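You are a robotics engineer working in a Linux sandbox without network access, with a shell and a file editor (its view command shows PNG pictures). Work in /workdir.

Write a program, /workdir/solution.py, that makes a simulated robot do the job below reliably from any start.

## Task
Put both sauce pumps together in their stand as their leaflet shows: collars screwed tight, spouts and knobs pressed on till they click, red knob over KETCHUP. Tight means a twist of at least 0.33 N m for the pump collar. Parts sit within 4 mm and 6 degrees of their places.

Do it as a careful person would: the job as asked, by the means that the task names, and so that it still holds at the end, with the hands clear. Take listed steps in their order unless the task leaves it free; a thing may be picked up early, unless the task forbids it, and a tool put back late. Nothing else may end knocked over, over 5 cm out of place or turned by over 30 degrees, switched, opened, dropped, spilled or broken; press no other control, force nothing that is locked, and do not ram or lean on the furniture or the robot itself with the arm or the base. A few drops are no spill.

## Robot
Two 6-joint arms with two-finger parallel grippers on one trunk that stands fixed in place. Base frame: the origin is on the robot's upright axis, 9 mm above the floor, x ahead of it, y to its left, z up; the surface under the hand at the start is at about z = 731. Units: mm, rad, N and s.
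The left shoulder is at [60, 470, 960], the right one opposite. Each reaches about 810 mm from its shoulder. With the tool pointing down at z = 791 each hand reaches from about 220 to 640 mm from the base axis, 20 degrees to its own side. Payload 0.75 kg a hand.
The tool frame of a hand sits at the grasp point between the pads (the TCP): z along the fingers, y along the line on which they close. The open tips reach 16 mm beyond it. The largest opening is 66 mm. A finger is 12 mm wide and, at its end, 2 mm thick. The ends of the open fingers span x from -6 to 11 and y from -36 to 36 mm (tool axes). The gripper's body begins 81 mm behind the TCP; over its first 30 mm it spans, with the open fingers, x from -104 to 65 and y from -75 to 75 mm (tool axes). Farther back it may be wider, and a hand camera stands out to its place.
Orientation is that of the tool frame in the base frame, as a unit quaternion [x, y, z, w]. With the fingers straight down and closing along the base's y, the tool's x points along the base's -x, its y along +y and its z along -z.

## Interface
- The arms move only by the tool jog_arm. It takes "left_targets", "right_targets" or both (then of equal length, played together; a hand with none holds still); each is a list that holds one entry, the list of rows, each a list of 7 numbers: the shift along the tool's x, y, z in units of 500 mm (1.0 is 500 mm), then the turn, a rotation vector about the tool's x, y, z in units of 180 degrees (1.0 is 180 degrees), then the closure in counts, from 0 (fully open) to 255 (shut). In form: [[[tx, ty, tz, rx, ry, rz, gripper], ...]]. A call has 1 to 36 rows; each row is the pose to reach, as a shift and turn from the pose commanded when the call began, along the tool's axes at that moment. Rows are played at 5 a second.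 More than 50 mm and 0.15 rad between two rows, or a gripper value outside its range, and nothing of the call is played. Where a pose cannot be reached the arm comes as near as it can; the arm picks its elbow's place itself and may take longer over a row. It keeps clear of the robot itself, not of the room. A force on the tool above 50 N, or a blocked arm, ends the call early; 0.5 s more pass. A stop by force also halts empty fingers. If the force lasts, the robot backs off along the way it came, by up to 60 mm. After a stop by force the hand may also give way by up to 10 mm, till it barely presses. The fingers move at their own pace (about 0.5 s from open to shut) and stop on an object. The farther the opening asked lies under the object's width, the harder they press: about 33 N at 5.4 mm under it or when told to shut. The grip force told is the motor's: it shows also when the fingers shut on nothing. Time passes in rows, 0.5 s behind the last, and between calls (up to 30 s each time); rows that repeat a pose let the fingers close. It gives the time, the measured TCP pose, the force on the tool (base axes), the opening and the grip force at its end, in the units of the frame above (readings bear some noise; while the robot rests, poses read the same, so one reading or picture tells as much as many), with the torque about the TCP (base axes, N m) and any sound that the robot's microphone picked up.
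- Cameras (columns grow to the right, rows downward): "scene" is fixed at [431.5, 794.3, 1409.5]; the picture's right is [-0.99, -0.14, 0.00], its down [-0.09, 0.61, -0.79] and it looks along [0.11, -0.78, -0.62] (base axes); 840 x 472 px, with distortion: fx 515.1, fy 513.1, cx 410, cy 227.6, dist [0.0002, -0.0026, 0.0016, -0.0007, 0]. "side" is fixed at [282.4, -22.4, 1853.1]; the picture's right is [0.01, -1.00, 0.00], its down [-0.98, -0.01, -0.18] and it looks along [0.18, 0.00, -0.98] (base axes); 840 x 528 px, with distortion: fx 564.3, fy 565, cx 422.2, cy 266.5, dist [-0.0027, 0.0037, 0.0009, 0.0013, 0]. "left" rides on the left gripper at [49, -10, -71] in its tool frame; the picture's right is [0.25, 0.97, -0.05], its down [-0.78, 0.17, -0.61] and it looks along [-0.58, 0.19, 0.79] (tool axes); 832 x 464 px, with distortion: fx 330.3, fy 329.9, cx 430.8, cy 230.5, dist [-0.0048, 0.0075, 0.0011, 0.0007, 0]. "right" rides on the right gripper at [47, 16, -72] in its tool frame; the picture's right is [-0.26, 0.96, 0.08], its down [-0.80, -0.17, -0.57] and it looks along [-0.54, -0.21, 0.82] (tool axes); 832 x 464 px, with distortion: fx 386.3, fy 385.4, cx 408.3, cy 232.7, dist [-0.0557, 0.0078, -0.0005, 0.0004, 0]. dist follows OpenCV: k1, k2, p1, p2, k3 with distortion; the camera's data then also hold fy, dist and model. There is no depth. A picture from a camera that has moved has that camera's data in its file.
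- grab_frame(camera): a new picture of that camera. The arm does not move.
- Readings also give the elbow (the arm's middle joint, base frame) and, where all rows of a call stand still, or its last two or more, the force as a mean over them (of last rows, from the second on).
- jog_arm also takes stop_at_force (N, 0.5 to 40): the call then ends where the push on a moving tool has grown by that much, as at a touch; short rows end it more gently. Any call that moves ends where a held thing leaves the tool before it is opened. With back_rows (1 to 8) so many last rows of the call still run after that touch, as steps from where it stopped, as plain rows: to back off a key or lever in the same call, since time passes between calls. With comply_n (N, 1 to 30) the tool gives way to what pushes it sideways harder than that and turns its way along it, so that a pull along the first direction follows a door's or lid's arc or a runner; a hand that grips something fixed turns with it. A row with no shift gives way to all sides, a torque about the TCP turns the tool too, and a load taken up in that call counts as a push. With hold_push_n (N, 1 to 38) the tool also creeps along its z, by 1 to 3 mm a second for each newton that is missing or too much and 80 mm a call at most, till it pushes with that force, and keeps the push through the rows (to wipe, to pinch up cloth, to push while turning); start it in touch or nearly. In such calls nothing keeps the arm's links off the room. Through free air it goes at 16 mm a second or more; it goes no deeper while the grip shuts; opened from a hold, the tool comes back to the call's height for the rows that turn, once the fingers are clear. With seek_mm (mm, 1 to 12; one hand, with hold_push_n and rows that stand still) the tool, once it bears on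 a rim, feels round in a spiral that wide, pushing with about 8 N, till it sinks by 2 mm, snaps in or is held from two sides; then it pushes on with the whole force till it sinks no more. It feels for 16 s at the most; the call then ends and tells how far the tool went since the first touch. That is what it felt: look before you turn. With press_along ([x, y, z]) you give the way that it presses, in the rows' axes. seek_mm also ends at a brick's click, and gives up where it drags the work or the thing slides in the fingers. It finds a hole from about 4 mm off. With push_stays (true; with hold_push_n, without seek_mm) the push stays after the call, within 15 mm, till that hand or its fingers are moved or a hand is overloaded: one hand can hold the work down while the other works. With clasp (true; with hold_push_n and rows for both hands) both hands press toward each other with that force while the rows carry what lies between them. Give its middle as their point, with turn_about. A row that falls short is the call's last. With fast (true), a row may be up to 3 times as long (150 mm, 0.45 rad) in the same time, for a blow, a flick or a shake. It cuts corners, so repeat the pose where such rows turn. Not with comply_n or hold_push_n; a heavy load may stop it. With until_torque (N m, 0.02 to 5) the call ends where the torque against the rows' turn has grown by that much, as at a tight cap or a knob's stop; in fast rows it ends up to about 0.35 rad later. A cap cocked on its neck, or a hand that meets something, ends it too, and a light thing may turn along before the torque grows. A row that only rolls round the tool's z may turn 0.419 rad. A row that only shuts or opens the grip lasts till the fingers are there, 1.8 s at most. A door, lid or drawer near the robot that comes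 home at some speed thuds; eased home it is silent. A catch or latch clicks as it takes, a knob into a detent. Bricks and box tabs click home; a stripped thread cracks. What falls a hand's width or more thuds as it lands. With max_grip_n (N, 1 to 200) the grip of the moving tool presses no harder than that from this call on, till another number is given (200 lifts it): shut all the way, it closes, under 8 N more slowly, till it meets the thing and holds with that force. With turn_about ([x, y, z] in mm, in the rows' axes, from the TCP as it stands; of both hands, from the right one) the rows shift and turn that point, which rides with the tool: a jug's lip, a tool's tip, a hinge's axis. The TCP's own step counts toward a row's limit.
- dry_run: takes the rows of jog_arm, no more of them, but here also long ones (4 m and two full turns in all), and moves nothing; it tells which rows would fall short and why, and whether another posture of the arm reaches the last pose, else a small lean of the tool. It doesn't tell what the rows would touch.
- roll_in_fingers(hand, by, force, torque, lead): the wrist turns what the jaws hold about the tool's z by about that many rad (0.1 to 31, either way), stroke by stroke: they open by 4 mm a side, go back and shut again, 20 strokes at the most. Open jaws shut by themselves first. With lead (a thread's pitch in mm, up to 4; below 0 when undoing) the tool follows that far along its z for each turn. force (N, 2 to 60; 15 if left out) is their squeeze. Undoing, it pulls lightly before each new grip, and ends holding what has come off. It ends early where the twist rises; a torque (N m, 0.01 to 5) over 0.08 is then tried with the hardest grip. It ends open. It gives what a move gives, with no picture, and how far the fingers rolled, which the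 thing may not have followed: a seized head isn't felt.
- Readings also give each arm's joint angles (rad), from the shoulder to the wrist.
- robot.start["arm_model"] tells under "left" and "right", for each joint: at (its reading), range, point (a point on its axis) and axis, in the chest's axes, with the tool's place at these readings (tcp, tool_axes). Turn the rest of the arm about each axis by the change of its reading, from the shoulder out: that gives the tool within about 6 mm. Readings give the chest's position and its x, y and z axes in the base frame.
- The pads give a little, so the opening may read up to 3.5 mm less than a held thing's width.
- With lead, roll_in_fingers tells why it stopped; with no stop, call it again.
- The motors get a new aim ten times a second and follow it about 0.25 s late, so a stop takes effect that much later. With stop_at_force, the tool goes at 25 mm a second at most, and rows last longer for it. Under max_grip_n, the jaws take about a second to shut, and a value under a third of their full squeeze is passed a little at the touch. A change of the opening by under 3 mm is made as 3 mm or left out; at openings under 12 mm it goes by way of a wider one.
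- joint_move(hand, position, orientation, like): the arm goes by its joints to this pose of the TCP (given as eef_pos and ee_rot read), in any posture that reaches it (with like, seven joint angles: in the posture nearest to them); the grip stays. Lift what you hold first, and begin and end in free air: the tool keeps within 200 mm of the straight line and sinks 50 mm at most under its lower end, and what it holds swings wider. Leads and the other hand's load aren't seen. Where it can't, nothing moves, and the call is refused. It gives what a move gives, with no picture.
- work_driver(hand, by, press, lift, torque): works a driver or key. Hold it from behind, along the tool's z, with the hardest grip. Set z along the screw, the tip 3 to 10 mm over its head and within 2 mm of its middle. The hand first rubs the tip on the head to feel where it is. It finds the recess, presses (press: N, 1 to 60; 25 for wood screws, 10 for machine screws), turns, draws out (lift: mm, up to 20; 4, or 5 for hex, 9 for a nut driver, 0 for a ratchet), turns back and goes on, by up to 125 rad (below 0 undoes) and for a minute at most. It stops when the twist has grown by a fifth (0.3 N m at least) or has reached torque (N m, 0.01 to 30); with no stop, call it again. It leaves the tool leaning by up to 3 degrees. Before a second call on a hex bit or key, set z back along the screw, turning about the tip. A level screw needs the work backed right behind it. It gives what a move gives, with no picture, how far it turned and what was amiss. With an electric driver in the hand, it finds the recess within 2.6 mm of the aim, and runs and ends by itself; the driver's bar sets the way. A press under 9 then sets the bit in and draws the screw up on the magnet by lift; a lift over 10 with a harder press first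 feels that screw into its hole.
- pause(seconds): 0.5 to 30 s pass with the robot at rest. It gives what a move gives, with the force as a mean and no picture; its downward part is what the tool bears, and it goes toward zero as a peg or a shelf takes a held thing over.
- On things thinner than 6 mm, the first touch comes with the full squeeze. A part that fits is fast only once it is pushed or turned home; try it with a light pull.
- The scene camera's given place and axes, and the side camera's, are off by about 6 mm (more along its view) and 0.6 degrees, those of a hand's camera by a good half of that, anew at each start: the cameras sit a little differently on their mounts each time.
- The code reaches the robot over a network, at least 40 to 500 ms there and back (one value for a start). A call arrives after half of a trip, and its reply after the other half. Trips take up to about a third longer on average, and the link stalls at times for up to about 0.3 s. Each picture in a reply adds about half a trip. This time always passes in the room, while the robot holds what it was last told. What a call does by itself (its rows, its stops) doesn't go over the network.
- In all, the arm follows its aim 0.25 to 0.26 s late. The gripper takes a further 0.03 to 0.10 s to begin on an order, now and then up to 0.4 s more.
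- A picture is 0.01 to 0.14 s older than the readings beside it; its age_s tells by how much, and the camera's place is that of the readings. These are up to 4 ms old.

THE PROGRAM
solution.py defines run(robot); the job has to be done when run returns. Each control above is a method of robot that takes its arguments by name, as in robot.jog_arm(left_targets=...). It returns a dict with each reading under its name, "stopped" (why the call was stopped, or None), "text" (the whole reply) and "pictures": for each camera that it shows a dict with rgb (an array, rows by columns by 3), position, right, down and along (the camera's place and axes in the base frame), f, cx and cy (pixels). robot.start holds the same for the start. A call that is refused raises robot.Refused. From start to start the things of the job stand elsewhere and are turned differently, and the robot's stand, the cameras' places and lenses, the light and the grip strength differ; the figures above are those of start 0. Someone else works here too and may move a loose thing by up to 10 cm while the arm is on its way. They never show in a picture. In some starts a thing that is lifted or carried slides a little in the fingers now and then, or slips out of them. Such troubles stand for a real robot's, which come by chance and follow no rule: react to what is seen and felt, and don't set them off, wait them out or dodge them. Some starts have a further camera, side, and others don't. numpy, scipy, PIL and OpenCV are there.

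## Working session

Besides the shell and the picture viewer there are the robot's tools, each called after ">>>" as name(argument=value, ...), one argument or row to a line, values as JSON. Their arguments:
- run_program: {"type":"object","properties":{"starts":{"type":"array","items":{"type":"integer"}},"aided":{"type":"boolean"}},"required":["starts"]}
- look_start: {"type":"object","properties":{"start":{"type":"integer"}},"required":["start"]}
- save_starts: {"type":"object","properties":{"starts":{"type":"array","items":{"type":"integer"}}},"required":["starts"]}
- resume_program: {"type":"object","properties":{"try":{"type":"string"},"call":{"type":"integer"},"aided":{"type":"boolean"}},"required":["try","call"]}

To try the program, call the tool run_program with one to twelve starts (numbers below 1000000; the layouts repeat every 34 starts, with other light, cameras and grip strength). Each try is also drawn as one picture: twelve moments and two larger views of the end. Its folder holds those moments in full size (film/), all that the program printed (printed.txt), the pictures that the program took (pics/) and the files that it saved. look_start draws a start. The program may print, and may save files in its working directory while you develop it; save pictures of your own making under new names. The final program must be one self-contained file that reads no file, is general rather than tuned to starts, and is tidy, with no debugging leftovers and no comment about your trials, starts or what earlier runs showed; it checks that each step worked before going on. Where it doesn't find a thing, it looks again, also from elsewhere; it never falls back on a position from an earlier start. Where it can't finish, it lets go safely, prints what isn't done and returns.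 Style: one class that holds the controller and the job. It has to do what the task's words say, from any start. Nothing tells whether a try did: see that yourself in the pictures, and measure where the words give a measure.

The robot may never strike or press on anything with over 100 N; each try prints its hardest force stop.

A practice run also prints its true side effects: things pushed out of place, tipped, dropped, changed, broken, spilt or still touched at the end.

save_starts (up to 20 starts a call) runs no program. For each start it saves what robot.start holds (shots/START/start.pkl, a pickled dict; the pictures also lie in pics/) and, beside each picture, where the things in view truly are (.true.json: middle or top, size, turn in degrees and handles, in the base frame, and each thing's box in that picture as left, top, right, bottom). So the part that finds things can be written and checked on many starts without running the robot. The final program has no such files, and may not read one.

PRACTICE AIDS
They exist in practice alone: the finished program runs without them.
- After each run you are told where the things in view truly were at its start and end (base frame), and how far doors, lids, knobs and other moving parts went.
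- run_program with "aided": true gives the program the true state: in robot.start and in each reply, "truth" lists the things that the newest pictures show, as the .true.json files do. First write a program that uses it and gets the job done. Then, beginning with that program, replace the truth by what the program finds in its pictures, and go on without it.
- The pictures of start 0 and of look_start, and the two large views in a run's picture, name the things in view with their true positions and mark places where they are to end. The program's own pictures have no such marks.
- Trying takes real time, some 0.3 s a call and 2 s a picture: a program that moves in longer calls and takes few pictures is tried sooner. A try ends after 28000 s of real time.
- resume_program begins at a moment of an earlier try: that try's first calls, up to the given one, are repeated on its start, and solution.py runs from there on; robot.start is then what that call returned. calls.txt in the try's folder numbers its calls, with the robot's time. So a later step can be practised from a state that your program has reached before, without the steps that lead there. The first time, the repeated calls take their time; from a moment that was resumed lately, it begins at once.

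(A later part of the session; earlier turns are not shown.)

```bash
cd /workdir && cat code/a_geom.py code/b_sight.py
```

```text
"""Puts two sauce pumps together in their stand with a two-armed robot.

A small convolutional net names the piece of a part that each pixel shows. Meshes of the parts are fitted to
these maps, which gives the poses of the parts, of what is in the hands and of the hands themselves.
Lengths are in mm, angles in rad, and poses are 4 x 4 matrices.
"""
import base64
import io
import itertools
import lzma
from types import SimpleNamespace as Record

import cv2
import numpy as np
from scipy.spatial.transform import Rotation

# ---------------------------------------------------------------------------------------------------- poses

X, Y, Z = np.eye(3)
DEG = np.pi / 180


def norm(v):
    return np.linalg.norm(v, axis=-1)


def unit(v):
    return np.asarray(v, float) / (norm(v)[..., None] + 1e-12)


def turn(vector):
    """Rotation matrices from rotation vectors."""
    vector = np.array(vector, float)
    return Rotation.from_rotvec(vector.reshape(-1, 3)).as_matrix().reshape(vector.shape + (3,))


def turn_vector(R):
    """Rotation vectors from rotation matrices or poses."""
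    return Rotation.from_matrix(R[..., :3, :3].reshape(-1, 3, 3).copy()).as_rotvec().reshape(R.shape[:-2] + (3,))


def skew(v):
    return np.array([[0, -v[2], v[1]], [v[2], 0, -v[0]], [-v[1], v[0], 0]])


def about(axis, angle):
    """Rotation matrices about a unit axis."""
    K, angle = skew(axis), np.asarray(angle, float)[..., None, None]
    return np.eye(3) + np.sin(angle) * K + (1 - np.cos(angle)) * (K @ K)


def angle_between(a, b):
    return np.arccos(np.clip((unit(a) * unit(b)).sum(-1), -1, 1))


def aligning(a, b):
    """The shortest rotation that takes direction a to direction b."""
    return turn(unit(np.cross(a, b) + 1e-7 * Y) * angle_between(a, b))


def pose(R=np.eye(3), at=(0, 0, 0)):
    T = np.zeros(np.broadcast_shapes(np.shape(R)[:-2], np.shape(at)[:-1]) + (4, 4))
    T[..., :3, :3], T[..., :3, 3], T[..., 3, 3] = R, at, 1
    return T


def inverse(T):
    R = np.swapaxes(T[..., :3, :3], -1, -2)
    return pose(R, -(R @ T[..., :3, 3:])[..., 0])


def apply(T, points):
    """Points taken through a pose or a stack of poses."""
    points = np.asarray(points, float)
    moved = points @ np.swapaxes(T[..., :3, :3], -1, -2)
    return moved + (T[..., None, :3, 3] if points.ndim > 1 else T[..., :3, 3])


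def shifted(T, by):
    return pose(at=by) @ T


def swung(T, R, pivot):
    return pose(R, pivot - R @ pivot) @ T


def scaled(T, scale):
    return T * [scale, scale, scale, 1]


def stretched(T, scale):
    return pose(T[..., :3, :3], T[..., :3, 3] * scale)


def nudged(T, step):
    """The pose turned about its own origin by step[:3] and shifted by step[3:]."""
    return pose(turn(step[..., :3]) @ T[..., :3, :3], T[..., :3, 3] + step[..., 3:])


def gap(A, B):
    """The step that nudges A to B."""
    R = B[..., :3, :3] @ np.swapaxes(A[..., :3, :3], -1, -2)
    return np.concatenate([turn_vector(R), B[..., :3, 3] - A[..., :3, 3]], -1)


def span(A, B, lever=200):
    """How far apart two poses are, with the turn counted at a lever."""
    step = gap(A, B)
    return np.maximum(lever * norm(step[..., :3]), norm(step[..., 3:]))


def heading(T):
    """The turn about z that comes nearest to a rotation."""
    return np.arctan2(T[..., 1, 0] - T[..., 0, 1], T[..., 0, 0] + T[..., 1, 1])


# --------------------------------------------------------------------------------------------------- shapes

LABELS = ("room mat holder robot rim wall well tray ketchup mustard pan pan_in grate grate_side jar jar_in lid "
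          "lid_under neck neck_in socket socket_in barrel flange bore ball spring spring_end rod piston collar "
          "collar_top collar_in knob knob_top stem tube hub plug").split()
L = Record(**{name: number for number, name in enumerate(LABELS)})


def loft(rings, labels):
    """Vertices, faces and face labels of the skin over a row of closed rings."""
    rings = np.asarray(rings, float)
    count, n, _ = rings.shape
    a = np.arange((count - 1) * n)
    b = a - a % n + (a + 1) % n
    faces = np.r_[np.c_[a, b, b + n], np.c_[a, b + n, a + n]]
    return rings.reshape(-1, 3), faces, np.tile(np.repeat(np.broadcast_to(labels, count - 1), n), 2)


def lathe(profile, labels, at=(0, 0), half=(0, 0), n=28):
    """A profile of (radius, z) swept round a rectangle of the given half sizes; radius None is its middle."""
    angle = (np.arange(n) + .5) * 2 * np.pi / n
    out = np.c_[np.cos(angle), np.sin(angle)] / (np.cos(np.pi / n) if half[0] else np.sinc(1 / n) ** 2)
    rings = [np.c_[(0 * out if r is None else np.sign(out) * half + out * r) + at, np.full(n, z)] for r, z in profile]
    return loft(rings, labels)


def box(x0, x1, y0, y1, z0, z1, labels):
    return lathe([(None, z0), (0, z0), (0, z1), (None, z1)], labels, ((x0 + x1) / 2, (y0 + y1) / 2),
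                 ((x1 - x0) / 2, (y1 - y0) / 2), 4)


def pipe(path, radius, label, n=14):
    """A closed pipe along a path of (x, z)."""
    path = np.insert(np.array(path, float), 1, 0, axis=1)
    along = unit(np.diff(path, axis=0))
    across = np.cross(Y, unit(np.r_[along[:1], along[1:] + along[:-1], along[-1:]]))
    angle = np.arange(n)[:, None] * 2 * np.pi / n
    rings = path[:, None] + radius * (across[:, None] * np.cos(angle) + Y * np.sin(angle))
    return loft(np.r_[0 * rings[:1] + path[0], rings, 0 * rings[:1] + path[-1]], label)


def mesh(*pieces):
    """Joins pieces and lists the edges that may show as an outline or as a border between two labels."""
    sizes = [len(piece[0]) for piece in pieces]
    starts = np.cumsum([0] + sizes[:-1])
    V = np.concatenate([piece[0] for piece in pieces])
    _, first, same = np.unique(np.c_[V.round(3), np.repeat(starts, sizes)], True, True, axis=0)
    F = first[same.ravel()][np.concatenate([piece[1] + start for piece, start in zip(pieces, starts)])]
    N = np.cross(V[F[:, 1]] - V[F[:, 0]], V[F[:, 2]] - V[F[:, 0]])
    real = norm(N) > 1e-6
    F, N, labels = F[real], unit(N[real]), np.concatenate([piece[2] for piece in pieces])[real]
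    ends = np.sort(np.r_[F[:, :2], F[:, 1:], F[:, ::2]], axis=1)
    key = ends @ [len(V), 1]
    one, other = np.unique(key, True)[1], len(key) - 1 - np.unique(key[::-1], True)[1]
    E = np.c_[ends[one], one % len(F), other % len(F)]
    border = (labels[E[:, 2]] != labels[E[:, 3]]) | (one == other)
    keep = border | ((N[E[:, 2]] * N[E[:, 3]]).sum(1) < .99999)
    middle = (V.min(0) + V.max(0)) / 2
    return Record(V=V, F=F, N=N, D=(N * V[F[:, 0]]).sum(1), labels=labels, E=E[keep], border=border[keep],
                  middle=middle, radius=norm(V - middle).max())


def stand_pieces():
    def ring(x, y0, y1, z):
        return [(x, max(y0, y1), z), (-x, max(y0, y1), z), (-x, min(y0, y1), z), (x, min(y0, y1), z)]

    pieces = [lathe([(0, 6), (0, 84.2)], L.wall, half=(59.4, 111.8), n=4), box(-124.6, 59.4, -111.8, 111.8, 0, 6, L.wall),
              lathe([(0, 6), (0, 10.8), (-2.9, 10.8), (-2.9, 6.1), (None, 6.1)], [L.wall] * 2 + [L.tray] * 2,
                    (TRAY_X, 0), (31.6, 107), 4)]
    for side, label in ((1, L.ketchup), (-1, L.mustard)):
        y = side * BAY_Y
        rings = [ring(59.4, 0, side * 111.8, 84.2), ring(52.3, y - 47.2, y + 47.2, 84.2),
                 ring(52.3, y - 47.2, y + 47.2, 6.1), ring(0, y, y, 6.1)]
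        pieces += [loft(rings, [L.rim, L.well, L.well]), box(-59.9, -59.4, y - 40.1, y + 40.1, 45.5, 75.9, label)]
    return pieces


def finger_pieces():
    """The finger on the tool's +y side, with its pad at y = 0."""
    def ring(points, y):
        x, z = np.array(points).T
        y = np.interp(z, [-64, -39.5, 16.7], y)
        return np.c_[x, y, z + .109 * y]

    edge = [(-1.8, 16.7), (8.3, 16.7), (18.9, -38.8), (25.5, -45.7), (26.5, -47.6), (29.3, -54.9), (28.3, -59.9),
            (23.1, -63.8), (-19, -61.7), (-25.1, -58.4), (-27.8, -52.2), (-25.3, -46.8), (-21.9, -39.8)]
    window = [(1.8, -1.4), (1.9, -1.4), (10.1, -43.6), (14.5, -48.2), (18.3, -52.3), (18.9, -53.2), (18.8, -54.7),
              (17.6, -55.9), (-18, -55.5), (-19.1, -55.3), (-18.4, -54.4), (-16.5, -49.7), (-13.7, -44.3)]
    pad, back = [8.9, 5.65, .16], [24.6, 24.65, 1.15]
    rings = [ring(window, back), ring(window, pad), ring(edge, pad), ring(edge, back), ring(window, back)]
    return [loft(rings, L.robot), box(-19.5, 19, 8.1, 25.7, -75.3, -61, L.robot)]


def holder_pieces(x, y, outer, inner, height):
    return [lathe([(outer, 0), (outer, height), (inner, height), (inner, 0)], L.holder, (x, y), n=20)]


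TRAY_X, BAY_Y, NECK_X, SOCKET_X = -93.2, 54, 18.1, -29.9
HOLDERS = [(x, side * y, outer, inner, height) for side in (1, -1) for x, y, outer, inner, height in (
    (-19.7, 175.2, 18, 15, 24), (-19.7, 240.3, 14.4, 11.5, 13.6), (-19.7, 305.3, 6.7, 0, 13.6),
    (-11.6, 375.5, 11, 5.7, 13.9), (-81.8, 325.4, 7.3, 4.7, 5))]
PIECES = {
    "mat": [lathe([(0, -8.2), (0, -1.5), (-1.5, 0), (None, 0)], L.mat, (-19.9, 0), (159.9, 410.2), 4)],
    "stand": stand_pieces(),
    **{f"holder{number}": holder_pieces(*holder) for number, holder in enumerate(HOLDERS)},
    "pan": [lathe([(None, 0), (3.5, 0), (4.5, 1), (5, 13.4), (4.4, 14), (2.2, 14), (2, 3), (None, 3)],
                  [L.pan] * 5 + [L.pan_in] * 2, half=(21.5, 95), n=16)],
    "grate": [box(-21.5, 21.5, -94.5, 94.5, 13.5, 16, [L.grate_side, L.grate_side, L.grate]),
              box(-21.5, -19, -94.5, 94.5, 0, 13.5, L.grate_side), box(19, 21.5, -94.5, 94.5, 0, 13.5, L.grate_side)],
    "jar": [lathe([(None, 0), (5.6, 0), (6.6, 1), (7, 91.4), (6.4, 92), (4.6, 92), (4.2, 3), (None, 3)],
                  [L.jar] * 5 + [L.jar_in] * 2, half=(43, 38), n=20)],
    "lid": [box(-52, 52, -47, 47, 6, 8.1, [L.lid_under, L.lid, L.lid]),
            lathe([(-2, 6), (-2, 0), (0, 0), (0, 6)], L.lid_under, half=(45.5, 40.5), n=4),
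            lathe([(18, 8.1), (18, 12.8), (18.9, 13.8), (18.9, 22.5), (18.2, 24.6), (14.3, 24.6), (14.3, 8.2),
                   (None, 8.2)], [L.neck] * 5 + [L.neck_in] * 2, (NECK_X, 0)),
            lathe([(10.4, 8.1), (10.4, 22.5), (6, 22.5), (6, 8.2), (None, 8.2)], [L.socket] * 2 + [L.socket_in] * 2,
                  (SOCKET_X, 0), n=20)],
    "barrel": [lathe([(None, 0), (11.5, 0), (13.7, 3), (13.7, 85), (17.5, 85), (17.5, 95), (12, 95), (12, 6), (None, 6)],
                     [L.barrel] * 3 + [L.flange] * 3 + [L.bore] * 2)],
    "ball": [lathe([(8.06 * np.sin(a), 8 - 8.06 * np.cos(a)) for a in np.linspace(0, np.pi, 11)], L.ball, n=20)],
    "spring": [lathe([(None, .5), (9.7, .5), (9.7, 49.5), (None, 49.5)], [L.spring_end, L.spring, L.spring_end], n=20)],
    "plunger": [lathe([(None, 0), (7.8, 0), (10.3, 2.5), (10.3, 13), (5.9, 13), (5.9, 71.5), (4.5, 73), (None, 73)],
                      [L.piston] * 4 + [L.rod] * 3, n=20)],
    "collar": [lathe([(20.5, 0), (23.9, 0), (24.4, 3), (24.4, 23), (22.1, 26.5), (6.8, 26.5), (6.8, 23), (20.5, 23),
                      (20.5, 0)], [L.collar] * 4 + [L.collar_top] + [L.collar_in] * 3)],
    "knob": [lathe([(None, 0), (13.9, 0), (13.9, 14), (21, 15), (21, 27), (18.1, 30), (None, 30)],
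                   [L.stem] * 2 + [L.knob] * 2 + [L.knob_top] * 2)],
    "spout": [lathe([(None, 0), (3.5, 0), (4.6, 1.5), (4.6, 14.3), (8.5, 14.3), (8.5, 33), (None, 33)],
                    [L.plug] * 3 + [L.hub] * 3, n=20),
              pipe([(0, 33), (0, 42.3), (-.6, 46.7), (-2.5, 49.8), (-5.7, 51.7), (-10, 52.3), (-50.6, 52.3), (-55, 51.6),
                    (-58.5, 49.6), (-60.9, 46.4), (-62.2, 42), (-63.4, 33.7)], 4.65, L.tube)],
    "finger": finger_pieces(),
    "leaflets": [box(0, 2, -470, 470, 0, 305, L.room)],
}
MESHES = {name: mesh(*pieces) for name, pieces in PIECES.items()}
FIXED = ["stand", "mat"] + [f"holder{number}" for number in range(len(HOLDERS))]


def facing(shape, M):
    return shape.N @ np.linalg.solve(M[:3, :3], -M[:3, 3]) > shape.D


def cast(items, rays):
    """Depth, label and item number of what each ray (x, y, 1) hits first; an item is (mesh, pose in the camera)."""
    depth, label, owner = np.full(len(rays), 1e4), np.zeros(len(rays), int), np.full(len(rays), -1)
    directions, rays = unit(rays), rays.astype("f")
    for number, (shape, M) in enumerate(items):
        middle = apply(M, shape.middle)
        outside = middle @ middle - shape.radius ** 2 * 1.1
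        near = np.flatnonzero(directions @ middle > (np.sqrt(outside) if outside > 0 else -1e9))
        if not len(near):
            continue
        front = facing(shape, M)
        if not front.any():
            continue
        corners = apply(M, shape.V)[shape.F[front]]
        planes = np.cross(corners, corners[:, [1, 2, 0]])
        planes = (planes / ((planes[:, 0] * corners[:, 2]).sum(1)[:, None, None] - 1e-9)).astype("f")
        a, b, c = (rays[near] @ planes[:, k].T for k in range(3))
        closeness = (a + b + c) * (np.minimum(np.minimum(a, b), c) >= 0)
        face = closeness.argmax(1)
        distance = 1 / np.maximum(closeness[np.arange(len(near)), face], 1e-5)
        hit = distance < depth[near]
        depth[near[hit]], label[near[hit]], owner[near[hit]] = distance[hit], shape.labels[front][face[hit]], number
    return depth, label, owner


def outline(items, focal, spacing=5, which=None):
    """Visible points on the borders between labels, every few pixels, with the labels inside and outside."""
    found = [np.zeros((0, 6))]
    for number in range(len(items)) if which is None else which:
        shape, M = items[number]
        a, b = facing(shape, M)[shape.E[:, 2:].T]
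        A, B = apply(M, shape.V)[shape.E[(a != b) | (a & shape.border), :2].T]
        ahead = np.maximum(A[:, 2], B[:, 2]) > 15
        if not ahead.any():
            continue
        A, B = A[ahead], B[ahead]
        cut = A + (B - A) * (15 - A[:, 2:]) / (B[:, 2:] - A[:, 2:] + 1e-9)
        A, B = np.where(A[:, 2:] < 15, cut, A), np.where(B[:, 2:] < 15, cut, B)
        run = B[:, :2] / B[:, 2:] - A[:, :2] / A[:, 2:]
        ends = np.r_[0, np.cumsum(norm(run) + 1e-9)]
        step = np.clip(ends[-1] / 60, 1.5 / focal, spacing / focal)
        marks = np.arange(step / 2, ends[-1], step)
        i = np.searchsorted(ends, marks) - 1
        t = ((marks - ends[i]) / np.diff(ends)[i])[:, None]
        P = A[i] + (B[i] - A[i]) * t * A[i, 2:] / (t * A[i, 2:] + (1 - t) * B[i, 2:])
        rows = np.c_[P, unit(run)[i, ::-1] * [1, -1], np.full(len(i), number)]
        found.append(rows[(np.abs(P[:, :2] / P[:, 2:]) * focal < (450, 290)).all(1)])
    found = np.concatenate(found)
    P, normal, item = found[:, :3], found[:, 3:5], found[:, 5].astype(int)
    rays, aside = P / P[:, 2:], np.c_[normal, 0 * item] * .8 / focal
    depth, label, owner = (values.reshape(2, -1) for values in cast(items, np.r_[rays - aside, rays + aside]))
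    seen = (depth.max(0) > P[:, 2] * (1 - 2.8 / focal)) & (owner == item).any(0) & (label[0] != label[1])
    flip = owner[0] != item
    normal, label = np.where(flip[:, None], -normal, normal), np.where(flip, label[::-1], label)
    return Record(P=P[seen], normal=normal[seen], item=item[seen], inside=label[0, seen], outside=label[1, seen])


# ------------------------------------------------------------------------------------------------- pictures

CHANNELS = (32, 48, 64, 64, 64)
COLOUR_MIX = np.array([[1.4, 8, 0], [1.4, -8, -8], [1.4, 0, 8]], "f")
BEYOND = 255


def load_net():
    """The net's layers as (weights, bias); the weights are stored as whole steps."""
    shapes = [(48, 32), (288, 32)]
    for a, b in zip(CHANNELS, CHANNELS[1:]):
        shapes += [(4 * a, b), (9 * b, b), (9 * b, b)]
    for a, b in zip(CHANNELS[::-1], CHANNELS[-2::-1]):
        shapes += [(a, b), (9 * b, b)]
    data, layers = io.BytesIO(lzma.decompress(base64.b85decode("".join(WEIGHTS.split())))), []
    for rows, columns in shapes + [(32, len(LABELS))]:
        step, bias = np.frombuffer(data.read(4 * columns), "<f2").astype("f").reshape(2, -1)
        layers.append((np.frombuffer(data.read(rows * columns), "i1").reshape(rows, columns) * step, bias))
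    return layers


def segment(net, rgb):
    """The label of each pixel of an upright picture."""
    layers = iter(net)

    def relu(x):
        return np.maximum(x, 0)

    def mix(x):
        weights, bias = next(layers)
        return (x.reshape(-1, len(weights)) @ weights + bias).reshape(*x.shape[:2], -1)

    def convolve(x):
        (weights, bias), (h, w, c) = next(layers), x.shape
        flat, y = np.pad(x, ((1, 2), (1, 1), (0, 0))).reshape(-1, c), np.tile(bias, (h * (w + 2), 1))
        for k, tap in enumerate(weights.reshape(9, c, -1)):
            y += flat[k // 3 * (w + 2) + k % 3:][:len(y)] @ tap
        return y.reshape(h, w + 2, -1)[:, :w]

    height, width = rgb.shape[:2]
    x = np.pad(rgb, ((0, -height % 32), (0, -width % 32), (0, 0)), "edge").astype("f")
    x = np.pad((np.sqrt(x / 255) - .62) @ COLOUR_MIX, ((1, 1), (1, 1), (0, 0)))
    x, finer = relu(convolve(relu(mix(np.lib.stride_tricks.sliding_window_view(x, (4, 4, 3))[::2, ::2])))), []
    for _ in CHANNELS[1:]:
        finer.append(x)
        x = relu(mix(x.reshape(x.shape[0] // 2, 2, x.shape[1] // 2, -1).swapaxes(1, 2)))
        x = relu(x + convolve(relu(convolve(x))))
    while finer:
        x = relu(finer.pop() + cv2.resize(mix(relu(x)), None, fx=2, fy=2))
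        x = x + convolve(x)
    return cv2.resize(mix(x), None, fx=2, fy=2).argmax(2)[:height, :width].astype("u1")


def camera_pose(picture):
    axes = np.transpose([picture["right"], picture["down"], picture["along"]])
    return pose(turn(turn_vector(axes)), picture["position"])


def develop(net, picture):
    """A view: the picture as a pinhole camera would take it, with its labels."""
    rgb, focal, cx, cy = np.ascontiguousarray(picture["rgb"], "u1"), picture["f"], picture["cx"], picture["cy"]
    real, ideal = (np.array([[focal, 0, cx], [0, fy, cy], [0, 0, 1]]) for fy in (picture.get("fy", focal), focal))
    distortion = np.array(picture.get("dist", np.zeros(5)), float)
    maps = cv2.initUndistortRectifyMap(real, distortion, None, ideal, rgb.shape[1::-1], cv2.CV_32FC1)
    rgb = cv2.remap(rgb, *maps, cv2.INTER_CUBIC, borderMode=cv2.BORDER_REPLICATE)
    quarters = round(np.arctan2(picture["right"][2], -picture["down"][2]) / (90 * DEG))
    labels = np.rot90(segment(net, np.rot90(rgb, quarters)), -quarters)
    labels = np.pad(np.where(labels == L.mustard, L.ketchup, labels)[3:-3, 3:-3], 3, constant_values=BEYOND)
    return Record(rgb=rgb, labels=labels, focal=focal, centre=np.array([cx, cy]), camera=None)


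def labels_at(view, points):
    """The labels at points (x, y) of the plane one unit before the camera."""
    column, row = np.moveaxis((points * view.focal + view.centre + .5).astype(int), -1, 0)
    return view.labels[row.clip(0, view.labels.shape[0] - 1), column.clip(0, view.labels.shape[1] - 1)]


def rays_through(view, rows, columns):
    return np.c_[(np.c_[columns, rows] - view.centre) / view.focal, np.ones(len(rows))]


def edge_offsets(view, edge, reach):
    """By how many pixels the borders in a view lie outside an outline, and how far each can be trusted."""
    steps, each = reach[:, None] * np.linspace(-1, 1, 42), np.arange(len(reach))
    points = (edge.P[:, :2] / edge.P[:, 2:])[:, None] + edge.normal[:, None] * steps[..., None] / view.focal
    found = labels_at(view, points)
    beyond = labels_at(view, points[:, 1:] + edge.normal[:, None] * 1.5 / view.focal)
    inside = found == edge.inside[:, None]
    expected = (found[:, 1:] == edge.outside[:, None]) | (beyond == edge.outside[:, None])
    likely = expected | (np.maximum(beyond, found[:, 1:]) <= L.holder) & (edge.inside[:, None] > L.holder)
    middles = (steps[:, 1:] + steps[:, :-1]) / 2
    doubt = np.where(inside[:, :-1] & ~inside[:, 1:] & likely, np.abs(middles) + ~expected * reach[:, None] / 2, np.inf)
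    best = doubt.argmin(1)
    trust = np.isfinite(doubt[each, best]) * np.where(expected[each, best], 1, .4)
    hidden = (found[:, 14:28] == BEYOND) | (found[:, 14:28] == L.robot) & (edge.inside[:, None] != L.robot)
    return middles[each, best], trust, hidden.any(1)
```

```bash
cd /workdir && cat code/c_arms.py code/d_parts.py
```

```text
# ------------------------------------------------------------------------------------------------- the arms

HANDS = ("left", "right")
SIDE = {"left": 1, "right": -1}
UPPER_ARM, FOREARM, HAND, WIDE_OPEN = np.array([60., 0, 300]), 300, 199.7, 66
JOINT_LOW, JOINT_HIGH = np.array([-3, -1.78, .07, -3, -1.8, -3]), np.array([3, 1.19, 3, 3, 2.15, 3])
TIPS = np.array([3.2, 0, 16.7])
STIFFNESS = np.array([45, 265, 227, 25, 60, 12]) * 1000.
MIRROR = np.diag([1., -1, 1, 1])
DOWN = np.diag([-1., 1, -1])


def links(shoulder, q):
    """Poses of the upper arm, the forearm, the rolled forearm and the tool at joint angles q (..., 6)."""
    upper = pose(about(Z, q[..., 0]) @ about(Y, q[..., 1]), shoulder)
    fore = upper @ pose(about(Y, q[..., 2] - np.pi / 2), UPPER_ARM)
    rolled = fore @ pose(about(X, q[..., 3]), FOREARM * X)
    tool = rolled @ pose(about(Y, q[..., 4]) @ about(X, q[..., 5])) @ pose(about(Y, np.pi / 2), HAND * X)
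    return upper, fore, rolled, tool


def joints(shoulder, T, near=np.zeros(6)):
    """Joint angles for tool poses, and the angle by which they keep off their limits (below 0: out of reach)."""
    wrist = T[..., :3, 3] - HAND * T[..., :3, 2] - shoulder
    upper, lean = norm(UPPER_ARM), np.arctan2(UPPER_ARM[0], UPPER_ARM[2])
    stretch = (norm(wrist) ** 2 - upper ** 2 - FOREARM ** 2) / (2 * upper * FOREARM)
    bend = np.arccos(np.clip(stretch, -1, .99))
    swing = np.arctan2(wrist[..., 1], wrist[..., 0])
    pitch = (np.arctan2(norm(wrist[..., :2]), wrist[..., 2]) - lean
             - np.arctan2(FOREARM * np.sin(bend), upper + FOREARM * np.cos(bend)))
    M = about(Y, np.pi / 2 - pitch - bend - lean) @ about(Z, -swing) @ T[..., :3, :3] @ about(Y, -np.pi / 2)
    one, other = (np.stack([swing, pitch, bend + lean, np.arctan2(sign * M[..., 1, 0], -sign * M[..., 2, 0]),
                            sign * np.arccos(np.clip(M[..., 0, 0], -1, 1)),
                            np.arctan2(sign * M[..., 0, 1], sign * M[..., 0, 2])], -1) for sign in (1, -1))
    q = np.where((norm(one - near) < norm(other - near))[..., None], one, other)
    return q, np.minimum(np.minimum(q - JOINT_LOW, JOINT_HIGH - q).min(-1), 3 * (.975 - stretch))


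def joint_twists(shoulder, q):
    """Each joint's axis and the speed that it gives to the point at the origin, as columns."""
    upper, fore, rolled, tool = links(shoulder, q)
    axes = np.array([Z, upper[:3, 1], upper[:3, 1], fore[:3, 0], rolled[:3, 1], tool[:3, 2]])
    return np.r_[axes.T, np.cross([shoulder, shoulder, fore[:3, 3]] + [rolled[:3, 3]] * 3, axes).T]


def sag_and_play(q):
    """How far the joints hang beyond their aim by their weight, and how far friction holds them back."""
    upper, fore, rolled, tool = links(np.zeros(3), q)
    hand = .08 * tool[..., :3, 2]
    forearm = hand + .452 * fore[..., :3, 0]
    whole = forearm + .00261 * fore[..., :3, 3]
    load = np.stack([9.81 * (np.cross(Z, lever) * axis).sum(-1) for lever, axis in (
        (whole, Z), (whole, upper[..., :3, 1]), (forearm, upper[..., :3, 1]), (hand, fore[..., :3, 0]),
        (hand, rolled[..., :3, 1]), (hand, Z))], -1)
    return ((load * [0, .123, .11, 1.2, .5, 0] + [0, .1, 0, 0, 0, 0]) * DEG,
            (np.abs(load) * [0, .06, 0, 0, 0, 0] + [.24, .15, .37, .12, .1, .12]) * DEG)


def joint_line(stops, step=.025):
    """Joint angles every few steps on straight lines through some stops."""
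    stops = np.array(stops)
    way = np.r_[0, np.cumsum(norm(np.diff(stops, axis=0) * [1, 1, .7, .35, .35, .25]) + 1e-9)]
    marks = np.linspace(0, way[-1], int(way[-1] / step) + 2)
    return np.transpose([np.interp(marks, way, angles) for angles in stops.T])


def tool_axes(azimuth, tilt, bank=0):
    """The tool leaning from straight down toward an azimuth, with the camera on its near side."""
    return about(Z, azimuth) @ about(X, bank) @ about(Y, -np.asarray(tilt, float)) @ DOWN


def balls_in(x0, x1, y0, y1, z0, z1, radius):
    """Balls (x, y, z, radius) that fill a box, with a little to spare."""
    rows = [np.linspace(a + radius, b - radius, max(round((b - a) / radius / 1.5), 1))
            for a, b in ((x0, x1), (y0, y1), (z0, z1))]
    return [(*centre, radius * 1.15 + 3) for centre in itertools.product(*rows)]


def finger_balls():
    found, levels = [], [-64, -50, -39.5, 16.7]
    for z in (16.7, 14, 11, 7.5, 3.5, -1, -6, -12, -19, -27, -36, -46, -56, -66):
        spare = max(10 - z, 0) / 25
        x0, x1 = np.interp(z, levels, [-24, -27, -21.9, -1.8]), np.interp(z, levels, [26, 28, 19, 8.3])
        faces = np.interp(z, levels, [8.9, 7, 5.65, .16]), np.interp(z, levels, [24.6, 24.6, 24.6, 1.15])
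        found += [(x, y, z + .109 * y, spare) for x in np.linspace(x0, x1, 3) for y in faces[z > 12:]]
    return np.array(found)


FINGER_BALLS = finger_balls()
PALM_BALLS = np.array(balls_in(-27, 27, -75, 75, -108, -80, 14) + balls_in(-104, -24, -23, 23, -145, -100, 20)
                      + balls_in(-30, 30, -32, 32, -230, -108, 27) + balls_in(27, 65, -24, 24, -111, -72, 10))


def hand_balls(opening):
    finger = FINGER_BALLS + [0, opening / 2, 0, 0]
    return np.r_[finger, finger @ MIRROR, PALM_BALLS]


# ------------------------------------------------------------------------------------------------ the parts

TABLE_Z, ROUND = -8.2, 24


def solid(z0, z1, outer=0, inner=-9999, at=(0, 0), half=(0, 0)):
    """What lies between two heights and between two distances from a rectangle."""
    return Record(at=np.array([*at, (z0 + z1) / 2], "f"), half=np.array([*half, (z1 - z0) / 2], "f"),
                  inner=inner, outer=outer)


def distance_to(body, points):
    def corner(a, b):
        return np.hypot(np.maximum(a, 0), np.maximum(b, 0)) + np.minimum(np.maximum(a, b), 0)

    x, y, z = (np.abs(points[..., k] - body.at[k]) - body.half[k] for k in range(3))
    radius = corner(x, y)
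    return corner(np.maximum(radius - body.outer, body.inner - radius), z)


SOLIDS = {
    "stand": [solid(0, 84.2, half=(59.4, 111.8)), solid(0, 10.8, 0, -2.9, (TRAY_X, 0), (31.6, 107)),
              solid(0, 6, at=(-32.6, 0), half=(92, 111.8))]
             + [solid(0, height, outer, at=(x, y)) for x, y, outer, _, height in HOLDERS],
    "mat": [solid(-99, -1.5, at=(-19.9, 0), half=(159.9, 410.2)), solid(-999, TABLE_Z - 1.5, half=(999, 999))],
    "leaflets": [solid(0, 315, at=(95, 0), half=(105, 480))],
    "platform": [solid(0, 838, half=(205, 720))],
    "pan": [solid(0, 14, 5, 2.1, half=(21.5, 95)), solid(0, 3, 4, half=(21.5, 95))],
    "grate": [solid(0, 5, half=(21.5, 94.5))] + [solid(0, 16, at=(x, 0), half=(1.2, 94.5)) for x in (-20.3, 20.3)],
    "jar": [solid(0, 92, 7, 4.4, half=(43, 38)), solid(0, 3, 6, half=(43, 38))],
    "lid": [solid(0, 8.1, half=(52, 47)), solid(8, 24.6, 18.9, at=(NECK_X, 0)), solid(8, 22.5, 10.4, at=(SOCKET_X, 0))],
    "barrel": [solid(0, 85, 13.7), solid(85, 95, 17.5, 12)],
    "ball": [solid(0, 16, 7.5)],
    "spring": [solid(0, 50, 10)],
    "plunger": [solid(0, 13, 10.3), solid(13, 73, 5.9)],
    "collar": [solid(0, 26.5, 24.4)],
    "knob": [solid(0, 15, 13.9), solid(15, 30, 21)],
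    "spout": [solid(14.3, 33, 8.5), solid(0, 52, 4.65), solid(47.6, 57, 4.65, at=(-30, 0), half=(26, 0)),
              solid(33.7, 50, 4.65, at=(-62, 0))],
}


def grips(point, width, azimuths=(0,), tilts=range(-170, 181, 10), banks=(0,), beyond=8, lowest=-99, cost=0, play=9):
    """Grips that pinch a part at a point, with the tips so far beyond it but not under a lowest height.

    Each is (pose of the tips in the part, width, opening on the way there, cost); the angles are in degrees.
    """
    found = []
    for azimuth, tilt, bank in itertools.product(azimuths, tilts, banks):
        T = pose(tool_axes(azimuth * DEG, tilt * DEG, bank * DEG), point) @ pose(at=beyond * Z)
        rise = max(lowest - T[2, 3] + 5 * abs(T[2, 0]), 0)
        for extra, more in ((play, 0), (.6 * play, .8))[:1 + (play > 6)]:
            found.append((shifted(T, rise * Z), width, min(width + 2 * extra, WIDE_OPEN), cost + more))
    return found


def part_kind(name, host, seat, mouth, drop, turns, ups, holds):
    """What is known of a kind of part.

    It belongs at a seat in its host. On the way down it first meets the assembly at the height of its mouth
    above that seat, and it is let go at the height of its drop. It looks the same so many times in a turn about
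    z, and it can rest with any of the ups pointing up.
    """
    shape, random = MESHES[name], np.random.default_rng(0)
    likes = pose(about(Z, np.arange(turns) * 2 * np.pi / turns))
    flips = {"ball": np.arange(0, 71, 10), "spring": np.array([0, 180])}.get(name, np.zeros(1))
    likes = (likes[:, None] @ swung(np.eye(4), about(Y, -flips * DEG), shape.middle)).reshape(-1, 4, 4)
    rests = [pose(R, -(R @ shape.middle) * [1, 1, 0] - (shape.V @ R[2]).min() * Z)
             for R in (aligning(np.array(up, float), Z) for up in ups)]
    corners = shape.V[shape.F]
    area = norm(np.cross(corners[:, 1] - corners[:, 0], corners[:, 2] - corners[:, 0]))
    share = area / np.bincount(shape.labels, area)[shape.labels] ** .7
    face = np.searchsorted(np.cumsum(share), (np.arange(96) + .5) / 96 * share.sum())
    dots = (corners[face] * random.dirichlet([1, 1, 1], 96)[..., None]).sum(1)
    cloud = (corners[:, None] * random.dirichlet([.4] * 3, (len(corners), 24))[..., None]).sum(2).reshape(-1, 3)
    cloud = cloud[np.unique((cloud / (3 + shape.radius / 6)).round(), True, axis=0)[1]]
    poses, widths, openings, costs = (np.array(column) for column in zip(*holds))
    return Record(name=name, host=host, seat=np.array(seat, float), mouth=mouth, drop=drop, turns=turns, likes=likes,
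                  rests=np.array(rests), shape=shape, labels=np.unique(shape.labels), dots=dots,
                  dot_labels=shape.labels[face], cloud=cloud, grips=poses, widths=widths, openings=openings, costs=costs)


LEANS, AROUND = range(-70, 71, 5), range(0, 360, 15)
KINDS = {kind.name: kind for kind in (
    part_kind("pan", "stand", (TRAY_X, 0, 6.1), 4.7, 1, 2, [Z, -Z],
              sum((grips((-25.1, y, 10), 2.8, (90, 270), LEANS, lowest=5.5, cost=abs(y) / 15, play=5)
                   for y in (-40, -20, 0, 20, 40)), grips((0, 98.6, 10), 2.8, (0, 180), LEANS, lowest=5.5, cost=6, play=5))),
    part_kind("grate", "pan", (0, 0, 3.1), 11, 0, 2, [Z, -Z],
              sum((grips((0, y, 14.8), 33, (0, 180), LEANS, beyond=6, cost=abs(y) / 20, play=2.3)
                   for y in (-26, 0, 26)), [])),
    part_kind("jar", "stand", (0, BAY_Y, 6.1), 78.1, 0, 2, [Z, X, Y],
              grips((48.8, 0, 87), 2.4, (90, 270), LEANS, lowest=80.5, play=6)
              + grips((0, 43.8, 87), 2.4, (0, 180), LEANS, lowest=80.5, play=6)),
    part_kind("lid", "jar", (0, 0, 86), 6, 0, 1, [Z],
              grips((NECK_X, 0, 19), 37.4, AROUND, range(-40, 61, 10), beyond=7, lowest=10.5)),
    part_kind("barrel", "lid", (NECK_X, 0, -60.4), 85, 7, ROUND, [Z, (1, 0, .046), -Z],
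              grips((0, 0, 90), 35, beyond=9, lowest=81)),
    part_kind("ball", "barrel", (0, 0, 5), 93, 93, ROUND, [Z],
              grips((0, 0, 8), 16, tilts=(0,), beyond=5.5)),
    part_kind("spring", "barrel", (0, 0, 18.3), 76.7, 50, ROUND, [Z, X],
              grips((0, 0, 41), 20, beyond=7.5)),
    part_kind("plunger", "barrel", (0, 0, 68.3), 26.7, 1, ROUND, [Z, (1, 0, -.075)],
              grips((0, 0, 58), 11.8, beyond=9) + grips((0, 0, 50), 11.8, beyond=5.5, cost=1)),
    part_kind("collar", "lid", (NECK_X, 0, 11.7), 69, 6, ROUND, [Z, X, -Z],
              grips((0, 0, 15), 48.6, beyond=8)),
    part_kind("knob", "plunger", (0, 0, 60), 13, 8, ROUND, [Z, X, -Z, (.9, 0, .43)],
              grips((0, 0, 21), 42, beyond=8)),
    part_kind("spout", "lid", (SOCKET_X, 0, 8.2), 14.3, 0, 1, [(.08, 1, 0), (.08, -1, 0), Z],
              grips((0, 0, 26), 17, AROUND, range(-90, 91, 10), beyond=6.5)),
)}


def nearest_like(kind, W, like, scale=1):
    """Of the poses in which a part looks as at W, the one that is turned most like another."""
    if kind.name == "ball":
        return shifted(like, apply(W - like, kind.shape.middle * scale))
    poses = W @ stretched(kind.likes, scale)
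    W = poses[(poses[:, :3, :3] * like[:3, :3]).sum((1, 2)).argmax()]
    return W @ pose(about(Z, heading(inverse(W) @ like))) if kind.turns == ROUND else W


def backed(T, by):
    """A tool pose drawn back, half along the fingers and half upward."""
    return shifted(T, unit(Z - T[..., :3, 2]) * by)
```

```bash
cd /workdir && cat code/e_know.py
```

```text
# -------------------------------------------------------------------------------------------------- the job

PASSING = (.2, .2, .2, .6, .6, .6)


class PumpAssembly:
    """Knows where things are, moves the arms and does the job.

    All that has a place is a frame in one tree: parts hang from the stand, from the part that they sit in or from a
    hand. One Kalman filter holds these frames, the common scale of the parts and the offsets of the joints.
    A step that goes wrong raises RuntimeError and is tried again from what is then seen.
    """

    def __init__(self, robot):
        self.robot, self.net, self.random = robot, load_net(), np.random.default_rng(0)
        self.frames, self.parts, self.views, self.cameras, self.arms = [], [], [], {}, []
        self.offsets = np.r_[-.03, np.zeros(12)]
        self.P = np.diag(np.r_[.04, np.tile([.6, .5, .6, 1.7, 1.7, 4], 2) * DEG] ** 2)
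        self.stand = self.add_frame(None, np.eye(4), (.03, .03, 5, 20, 20, 10), "stand")
        self.landmarks = [self.stand] + [self.add_frame(self.stand, np.eye(4), (0, 0, 0, .7, .7, 0), shape)
                                         for shape in FIXED[1:]]
        self.add_frame(self.stand, pose(about(Y, .52), (165, 0, 0)), shape="leaflets")
        for number, hand in enumerate(HANDS):
            self.arms.append(Record(hand=hand, shoulder=np.array([60., 470 * SIDE[hand], 960]), opening=WIDE_OPEN,
                                    slot=slice(1 + 6 * number, 7 + 6 * number), way=np.zeros(6), trim=np.zeros(6),
                                    parked=np.array([-.1 * SIDE[hand], -.45, 1.95, 0, 1.25, 0]), aim=None,
                                    in_step=False, held=None))
        self.note(robot.start)
        for arm, other in zip(self.arms, self.arms[::-1]):
            arm.other, arm.last_seen = other, arm.reading
            arm.tool = self.add_frame(None, np.eye(4), PASSING, arm=arm)
            arm.fingers = [self.add_frame(arm.tool, np.eye(4), shape="finger") for _ in range(2)]
            arm.mount = inverse(arm.reading) @ camera_pose(robot.start["pictures"][arm.hand])
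            self.cameras[arm.hand] = self.add_frame(arm.tool, arm.mount, (.35, .35, .35, 3, 3, 4))
        for name, picture in robot.start["pictures"].items():
            if name not in HANDS:
                self.cameras[name] = self.add_frame(None, camera_pose(picture), (.5, .5, .5, 7, 7, 7))

    # ------------------------------------------------------------------------------------- where things are

    @property
    def scale(self):
        return np.exp(self.offsets[0])

    def add_frame(self, parent, T, spread=None, shape=None, arm=None):
        frame = Record(parent=parent, T=T, shape=shape, arm=arm, slot=None, known=True, number=len(self.frames),
                       scales=shape not in (None, "finger"))
        self.frames.append(frame)
        if spread is not None:
            frame.slot, self.P = slice(len(self.P), len(self.P) + 6), np.pad(self.P, (0, 6))
            self.loosen(frame, spread)
        return frame

    def loosen(self, frame, spread, keep=0.):
        """Makes a frame as unsure as the spread (degrees, mm) says, keeping a share of what was known."""
        self.P[frame.slot] *= keep
        self.P[:, frame.slot] *= keep
        root = np.diag(np.multiply(spread, [DEG] * 3 + [1] * 3))
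        if frame.scales and frame.parent and frame.parent.arm:
            root[3:, :3] = skew(TIPS / 2 - frame.T[:3, 3]) @ root[:3, :3]
        self.P[frame.slot, frame.slot] += root @ root.T * (1 - keep ** 2)

    def size(self, frame):
        return self.scale if frame and frame.scales else 1

    def angles(self, arm):
        return arm.q + self.offsets[arm.slot]

    def base_of(self, frame):
        if frame.parent:
            return self.pose_of(frame.parent)
        return links(frame.arm.shoulder, self.angles(frame.arm))[3] if frame.arm else np.eye(4)

    def pose_of(self, frame):
        return self.base_of(frame) @ stretched(frame.T, self.size(frame.parent))

    def in_world(self, frame, T):
        return self.pose_of(frame) @ stretched(T, self.size(frame))

    def in_frame(self, frame, W):
        return stretched(inverse(self.pose_of(frame)) @ W, 1 / self.size(frame))

    def hang(self, part, parent, spread):
        part.T, part.parent = self.in_frame(parent, self.pose_of(part)), parent
        self.loosen(part, spread)

    def twists(self, frame):
        """How a frame turns and shifts, about the origin, with each of the filter's unknowns."""
        J, base = self.twists(frame.parent) if frame.parent else np.zeros((6, len(self.P))), self.base_of(frame)
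        R, shift = base[:3, :3], base[:3, :3] @ frame.T[:3, 3] * self.size(frame.parent)
        if frame.arm:
            J[:, frame.arm.slot] = joint_twists(frame.arm.shoulder, self.angles(frame.arm))
        if frame.parent and frame.parent.scales:
            J[3:, 0] += shift
        if frame.slot:
            J[:, frame.slot] = np.block([[R, 0 * R], [skew(base[:3, 3] + shift) @ R, R * self.size(frame.parent)]])
        return J

    def belief(self):
        return self.offsets, [frame.T for frame in self.frames], self.P.copy()

    def believe(self, belief, step=None):
        self.offsets, poses, self.P = belief[0], belief[1], belief[2].copy()
        for frame, T in zip(self.frames, poses):
            frame.T = nudged(T, step[frame.slot]) if frame.slot and step is not None else T
        if step is not None:
            self.offsets = self.offsets + step[:len(self.offsets)]

    # ---------------------------------------------------------------------------------------------- looking

    def in_sight(self, view):
        """The frames that a view may show, and their meshes and poses in its camera."""
        to_camera, frames, items = inverse(self.pose_of(view.camera)), [], []
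        for frame in self.frames:
            if frame.shape and frame.known and (view.camera.slot or not frame.parent or not frame.parent.arm):
                shape, M = MESHES[frame.shape], scaled(to_camera @ self.pose_of(frame), self.size(frame))
                middle = apply(M, shape.middle)
                if (np.abs(middle[:2]) < middle[2] * view.centre * 1.1 / view.focal + 1.7 * shape.radius).all():
                    frames.append(frame)
                    items.append((shape, M))
        return frames, items

    def fit(self, views, wanted):
        """Fits all that is unsure to the outlines of some frames; gives (points matched, points due) for each."""
        start, step, numbers = self.belief(), np.zeros(len(self.P)), {frame.number for frame in wanted}
        for cooling in .55 ** np.arange(12):
            H, g, widest, tally = np.zeros_like(self.P), np.zeros_like(step), 0, np.zeros((len(self.frames), 2))
            for view in views:
                frames, items = self.in_sight(view)
                which = [k for k, frame in enumerate(frames) if frame.number in numbers
                         and (frame.shape != "finger" or frame.parent is view.camera.parent)]
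                edge, C = outline(items, view.focal, 9, which), self.pose_of(view.camera)
                slope = np.c_[edge.normal, -(edge.normal * edge.P[:, :2]).sum(1) / edge.P[:, 2]] @ C[:3, :3].T
                zoom = view.focal / edge.P[:, 2]
                rows = np.c_[np.cross(apply(C, edge.P), slope), slope] * zoom[:, None]
                spread, moves, camera = np.zeros(len(rows)), {}, self.twists(view.camera)
                for k in np.unique(edge.item):
                    A, own = self.twists(frames[k]) - camera, edge.item == k
                    A[3:, 0] -= C[:3, :3] @ items[k][1][:3, 3] * frames[k].scales
                    spread[own], moves[k] = np.sqrt(np.abs((rows[own] @ (A @ self.P @ A.T) * rows[own]).sum(1))), A
                spread, grain = np.minimum(spread, 25) * cooling, np.hypot(.6, .2 * zoom)
                offset, trust, hidden = edge_offsets(view, edge, 2.5 * spread + 4 * grain)
                weight = trust / (1 + (offset / (1.5 * grain + 1.2 * spread)) ** 2) ** 2 / (grain ** 2 + spread ** 2 / 10)
                for k, A in moves.items():
                    own = edge.item == k
                    terms = np.c_[rows[own], offset[own], grain[own]]
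                    S = terms.T @ (terms * weight[own, None]) * 25 / (25 + own.sum())
                    S -= np.outer(S[7], S[7]) / (S[7, 7] + 6)
                    H, g = H + A.T @ S[:6, :6] @ A, g + A.T @ S[:6, 6]
                    due = own & ~hidden
                    tally[frames[k].number] += (due & (trust > 0) & (np.abs(offset) < 2 * grain)).sum(), due.sum()
                    widest = max(widest, np.median(spread[own] / grain[own]))
            P = np.linalg.solve(np.eye(len(H)) + self.P @ H, self.P)
            step = P @ (g + H @ step)
            self.believe(start, step)
            if widest < .6 and cooling < 1:
                break
        self.P = (P + P.T) / 2
        return tally

    def take_in(self, pictures):
        """Corrects what is known by new pictures, and notes which parts do not show where they should."""
        views = [develop(self.net, picture) for picture in pictures.values()]
        for view, name in zip(views, pictures):
            view.camera = self.cameras[name]
        wanted = self.landmarks + self.parts
        for arm in self.arms:
            if arm.hand in pictures:
                self.note_pose(arm, camera_pose(pictures[arm.hand]) @ inverse(arm.mount), arm.q)
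            keep, arm.last_seen = np.exp(-span(arm.last_seen, arm.reading) / 150), arm.reading
            arm.tool.T = nudged(np.eye(4), gap(np.eye(4), arm.tool.T) * keep)
            self.loosen(arm.tool, PASSING, keep)
            for finger, side in zip(arm.fingers, (np.eye(4), MIRROR)):
                finger.T = side @ pose(at=Y * arm.width / 2)
            wanted = wanted + arm.fingers * (not self.parts)
        start = self.belief()
        matched, due = self.fit(views, wanted).T
        for part in self.parts:
            part.fit = matched[part.number] / due[part.number] if due[part.number] >= 20 else None
        amiss = [part.number for part in self.parts if part.fit is not None and part.fit < .3]
        if amiss:
            self.believe(start)
            self.fit(views, [frame for frame in wanted if frame.number not in amiss])
        for view in views:
            view.camera = Record(parent=self.stand, T=self.in_frame(self.stand, self.pose_of(view.camera)), slot=None,
                                 arm=None)
        self.views = self.views[-9:] + views
        return matched[self.stand.number] / max(due[self.stand.number], 20)

    def look(self, *cameras):
        return self.take_in({name: self.robot.grab_frame(camera=name)["pictures"][name] for name in cameras})

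    def ground(self, points):
        """The height of the mat or the table under points of the stand's frame."""
        return np.where((np.abs(points[..., :2] + (19.9, 0)) < (159.9, 410.2)).all(-1), 0, TABLE_Z)

    def guesses(self, kind, views):
        """Poses in the stand's frame for the best part of a kind among the pixels that no known part explains."""
        worth, sights, open_views = np.full(256, -.15), [np.zeros((0, 7))], []
        worth[[L.room, L.mat]], worth[[L.robot, BEYOND]], worth[kind.labels] = -1, 0, .6
        for view in views:
            rows, columns = np.nonzero(worth[view.labels] > 0)
            rays, labels = rays_through(view, rows, columns), view.labels.copy()
            swollen = swung(np.eye(4), np.eye(3) * (1 + 4 / kind.shape.radius), kind.shape.middle)
            taken = cast([(shape, M @ swollen) for shape, M in self.in_sight(view)[1] if shape is kind.shape], rays)[2] >= 0
            labels[rows[taken], columns[taken]] = BEYOND
            open_views.append(Record(**{**vars(view), "labels": labels}))
            C = view.camera.T
            sights.append(np.c_[0 * rays + C[:3, 3], rays @ C[:3, :3].T, labels[rows, columns]][~taken])
        sights = np.concatenate(sights)
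        if len(sights) < 12:
            return []

        def score(poses):
            total = 0
            for view in open_views:
                points = apply(inverse(view.camera.T) @ poses, kind.dots)
                found = labels_at(view, points[..., :2] / np.maximum(points[..., 2:], 1))
                total = total + (worth[found] + .5 * (found == kind.dot_labels)).mean(-1)
            return total

        def climb(poses):
            for size in .6 ** np.arange(7):
                steps = self.random.normal(0, size, (len(poses), 24, 6)) * (np.arange(24) > 0)[:, None]
                tries = nudged(poses[:, None] @ middle, steps * [.05, .05, .2, wide, wide, 2.5]) @ inverse(middle)
                scores = score(tries)
                poses, scores = tries[np.arange(len(poses)), scores.argmax(1)], scores.max(1)
                best = np.argsort(-scores)[:int(6 + 14 * size)]
                poses, scores = poses[best], scores[best]
            return poses, scores

        count, wide, middle = 1500, 1 + kind.shape.radius / 9, pose(at=kind.dots.mean(0))
        origin, ray, label = np.split(self.random.choice(sights, count), [3, 6], axis=1)
        poses = pose(about(Z, self.random.uniform(0, 2 * np.pi, count))) @ self.random.choice(kind.rests, count)
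        dot = kind.dots[(self.random.random((count, len(kind.dots))) + (kind.dot_labels == label)).argmax(1)]
        dot = (poses @ pose(at=dot))[:, :3, 3]
        fall = np.minimum(ray[:, 2:], -.02)
        level = np.where(np.arange(count) % 4, self.ground(origin + ray * (dot - origin)[:, 2:] / fall),
                         self.random.uniform(0, 125, count))
        poses = shifted(poses, origin + ray * (level[:, None] + (dot - origin)[:, 2:]) / fall - dot)
        best = climb(poses[np.argsort(-score(poses) + .2 * (level > 0))[:12]])[0][0]
        poses = np.array([pose(about(Z, azimuth * DEG)) @ rest for rest in kind.rests for azimuth in range(
            0, 360 // kind.turns if abs(rest[2, 2]) > .99 else 360, 30)])
        lowest = apply(best, kind.shape.V)[:, 2].min()
        poses = shifted(poses, ((best - poses) @ middle)[:, :3, 3] * [1, 1, 0] + lowest * Z)
        poses, scores = climb(np.r_[poses, best[None]])
        found = []
        for T in poses[scores > max(.8 * scores[0], .45)]:
            if all(span(T @ middle, nearest_like(kind, other, T) @ middle, 25) > 8 for other in found):
                found.append(T)
        return found[:3]

    def find(self, part):
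        """Seeks a part in the latest views."""
        part.known, part.parent, tries = False, self.stand, []
        for T in self.guesses(part.kind, self.views):
            part.T, part.known = T, True
            self.loosen(part, (5, 5, 6, 3, 3, 2.5))
            matched, due = self.fit(self.views, [part])[part.number]
            tries.append((matched / (due + 15), part.T))
        part.fit, part.T = max(tries, key=lambda found: found[0], default=(0, part.T))
        part.known = part.fit > .3
        self.lay(part, 1.5)
        return part.known

    def lay(self, part, slack):
        """Takes a loose part to rest flat on the ground if it nearly does."""
        kind, middle = part.kind, apply(part.T, part.kind.shape.middle)
        if kind.name == "ball":
            part.T = pose(at=middle - kind.shape.middle)
            return self.loosen(part, (0, 0, 0, slack, slack, 1))
        if kind.turns == ROUND:
            part.T = part.T @ pose(about(Z, np.arctan2(part.T[2, 1], part.T[2, 0])))
        flat = swung(part.T, aligning(part.T[:3, 2], Z * np.sign(part.T[2, 2] + 1e-9)), middle)
        air = apply(flat, kind.shape.V)[:, 2].min() - self.ground(middle)
        if span(flat, part.T, max(kind.shape.radius, 40)) < 3.5 and abs(air) < 3:
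            part.T = shifted(flat, -air * Z)
            return self.loosen(part, (.3, .3, slack, slack, slack, .4))
        return self.loosen(part, (2.5, 2.5, 1.5 * slack, slack, slack, 1))

    def redness(self, frame, label, side=0):
        """How red the pixels with a label are on a frame, or on its one side."""
        colours = [np.zeros((0, 3))]
        for view in self.views:
            rows, columns = np.nonzero(view.labels == label)
            rays, M = rays_through(view, rows, columns), inverse(self.in_frame(frame, self.pose_of(view.camera)))
            depth, _, owner = cast([(MESHES[frame.shape], M)], rays)
            colours.append(view.rgb[rows, columns][(owner == 0) & (apply(inverse(M), rays * depth[:, None])[:, 1] * side >= 0)])
        red, green, _ = np.concatenate(colours).T
        return np.median((red - green) / (red + green + 1)) if len(red) else 0
```

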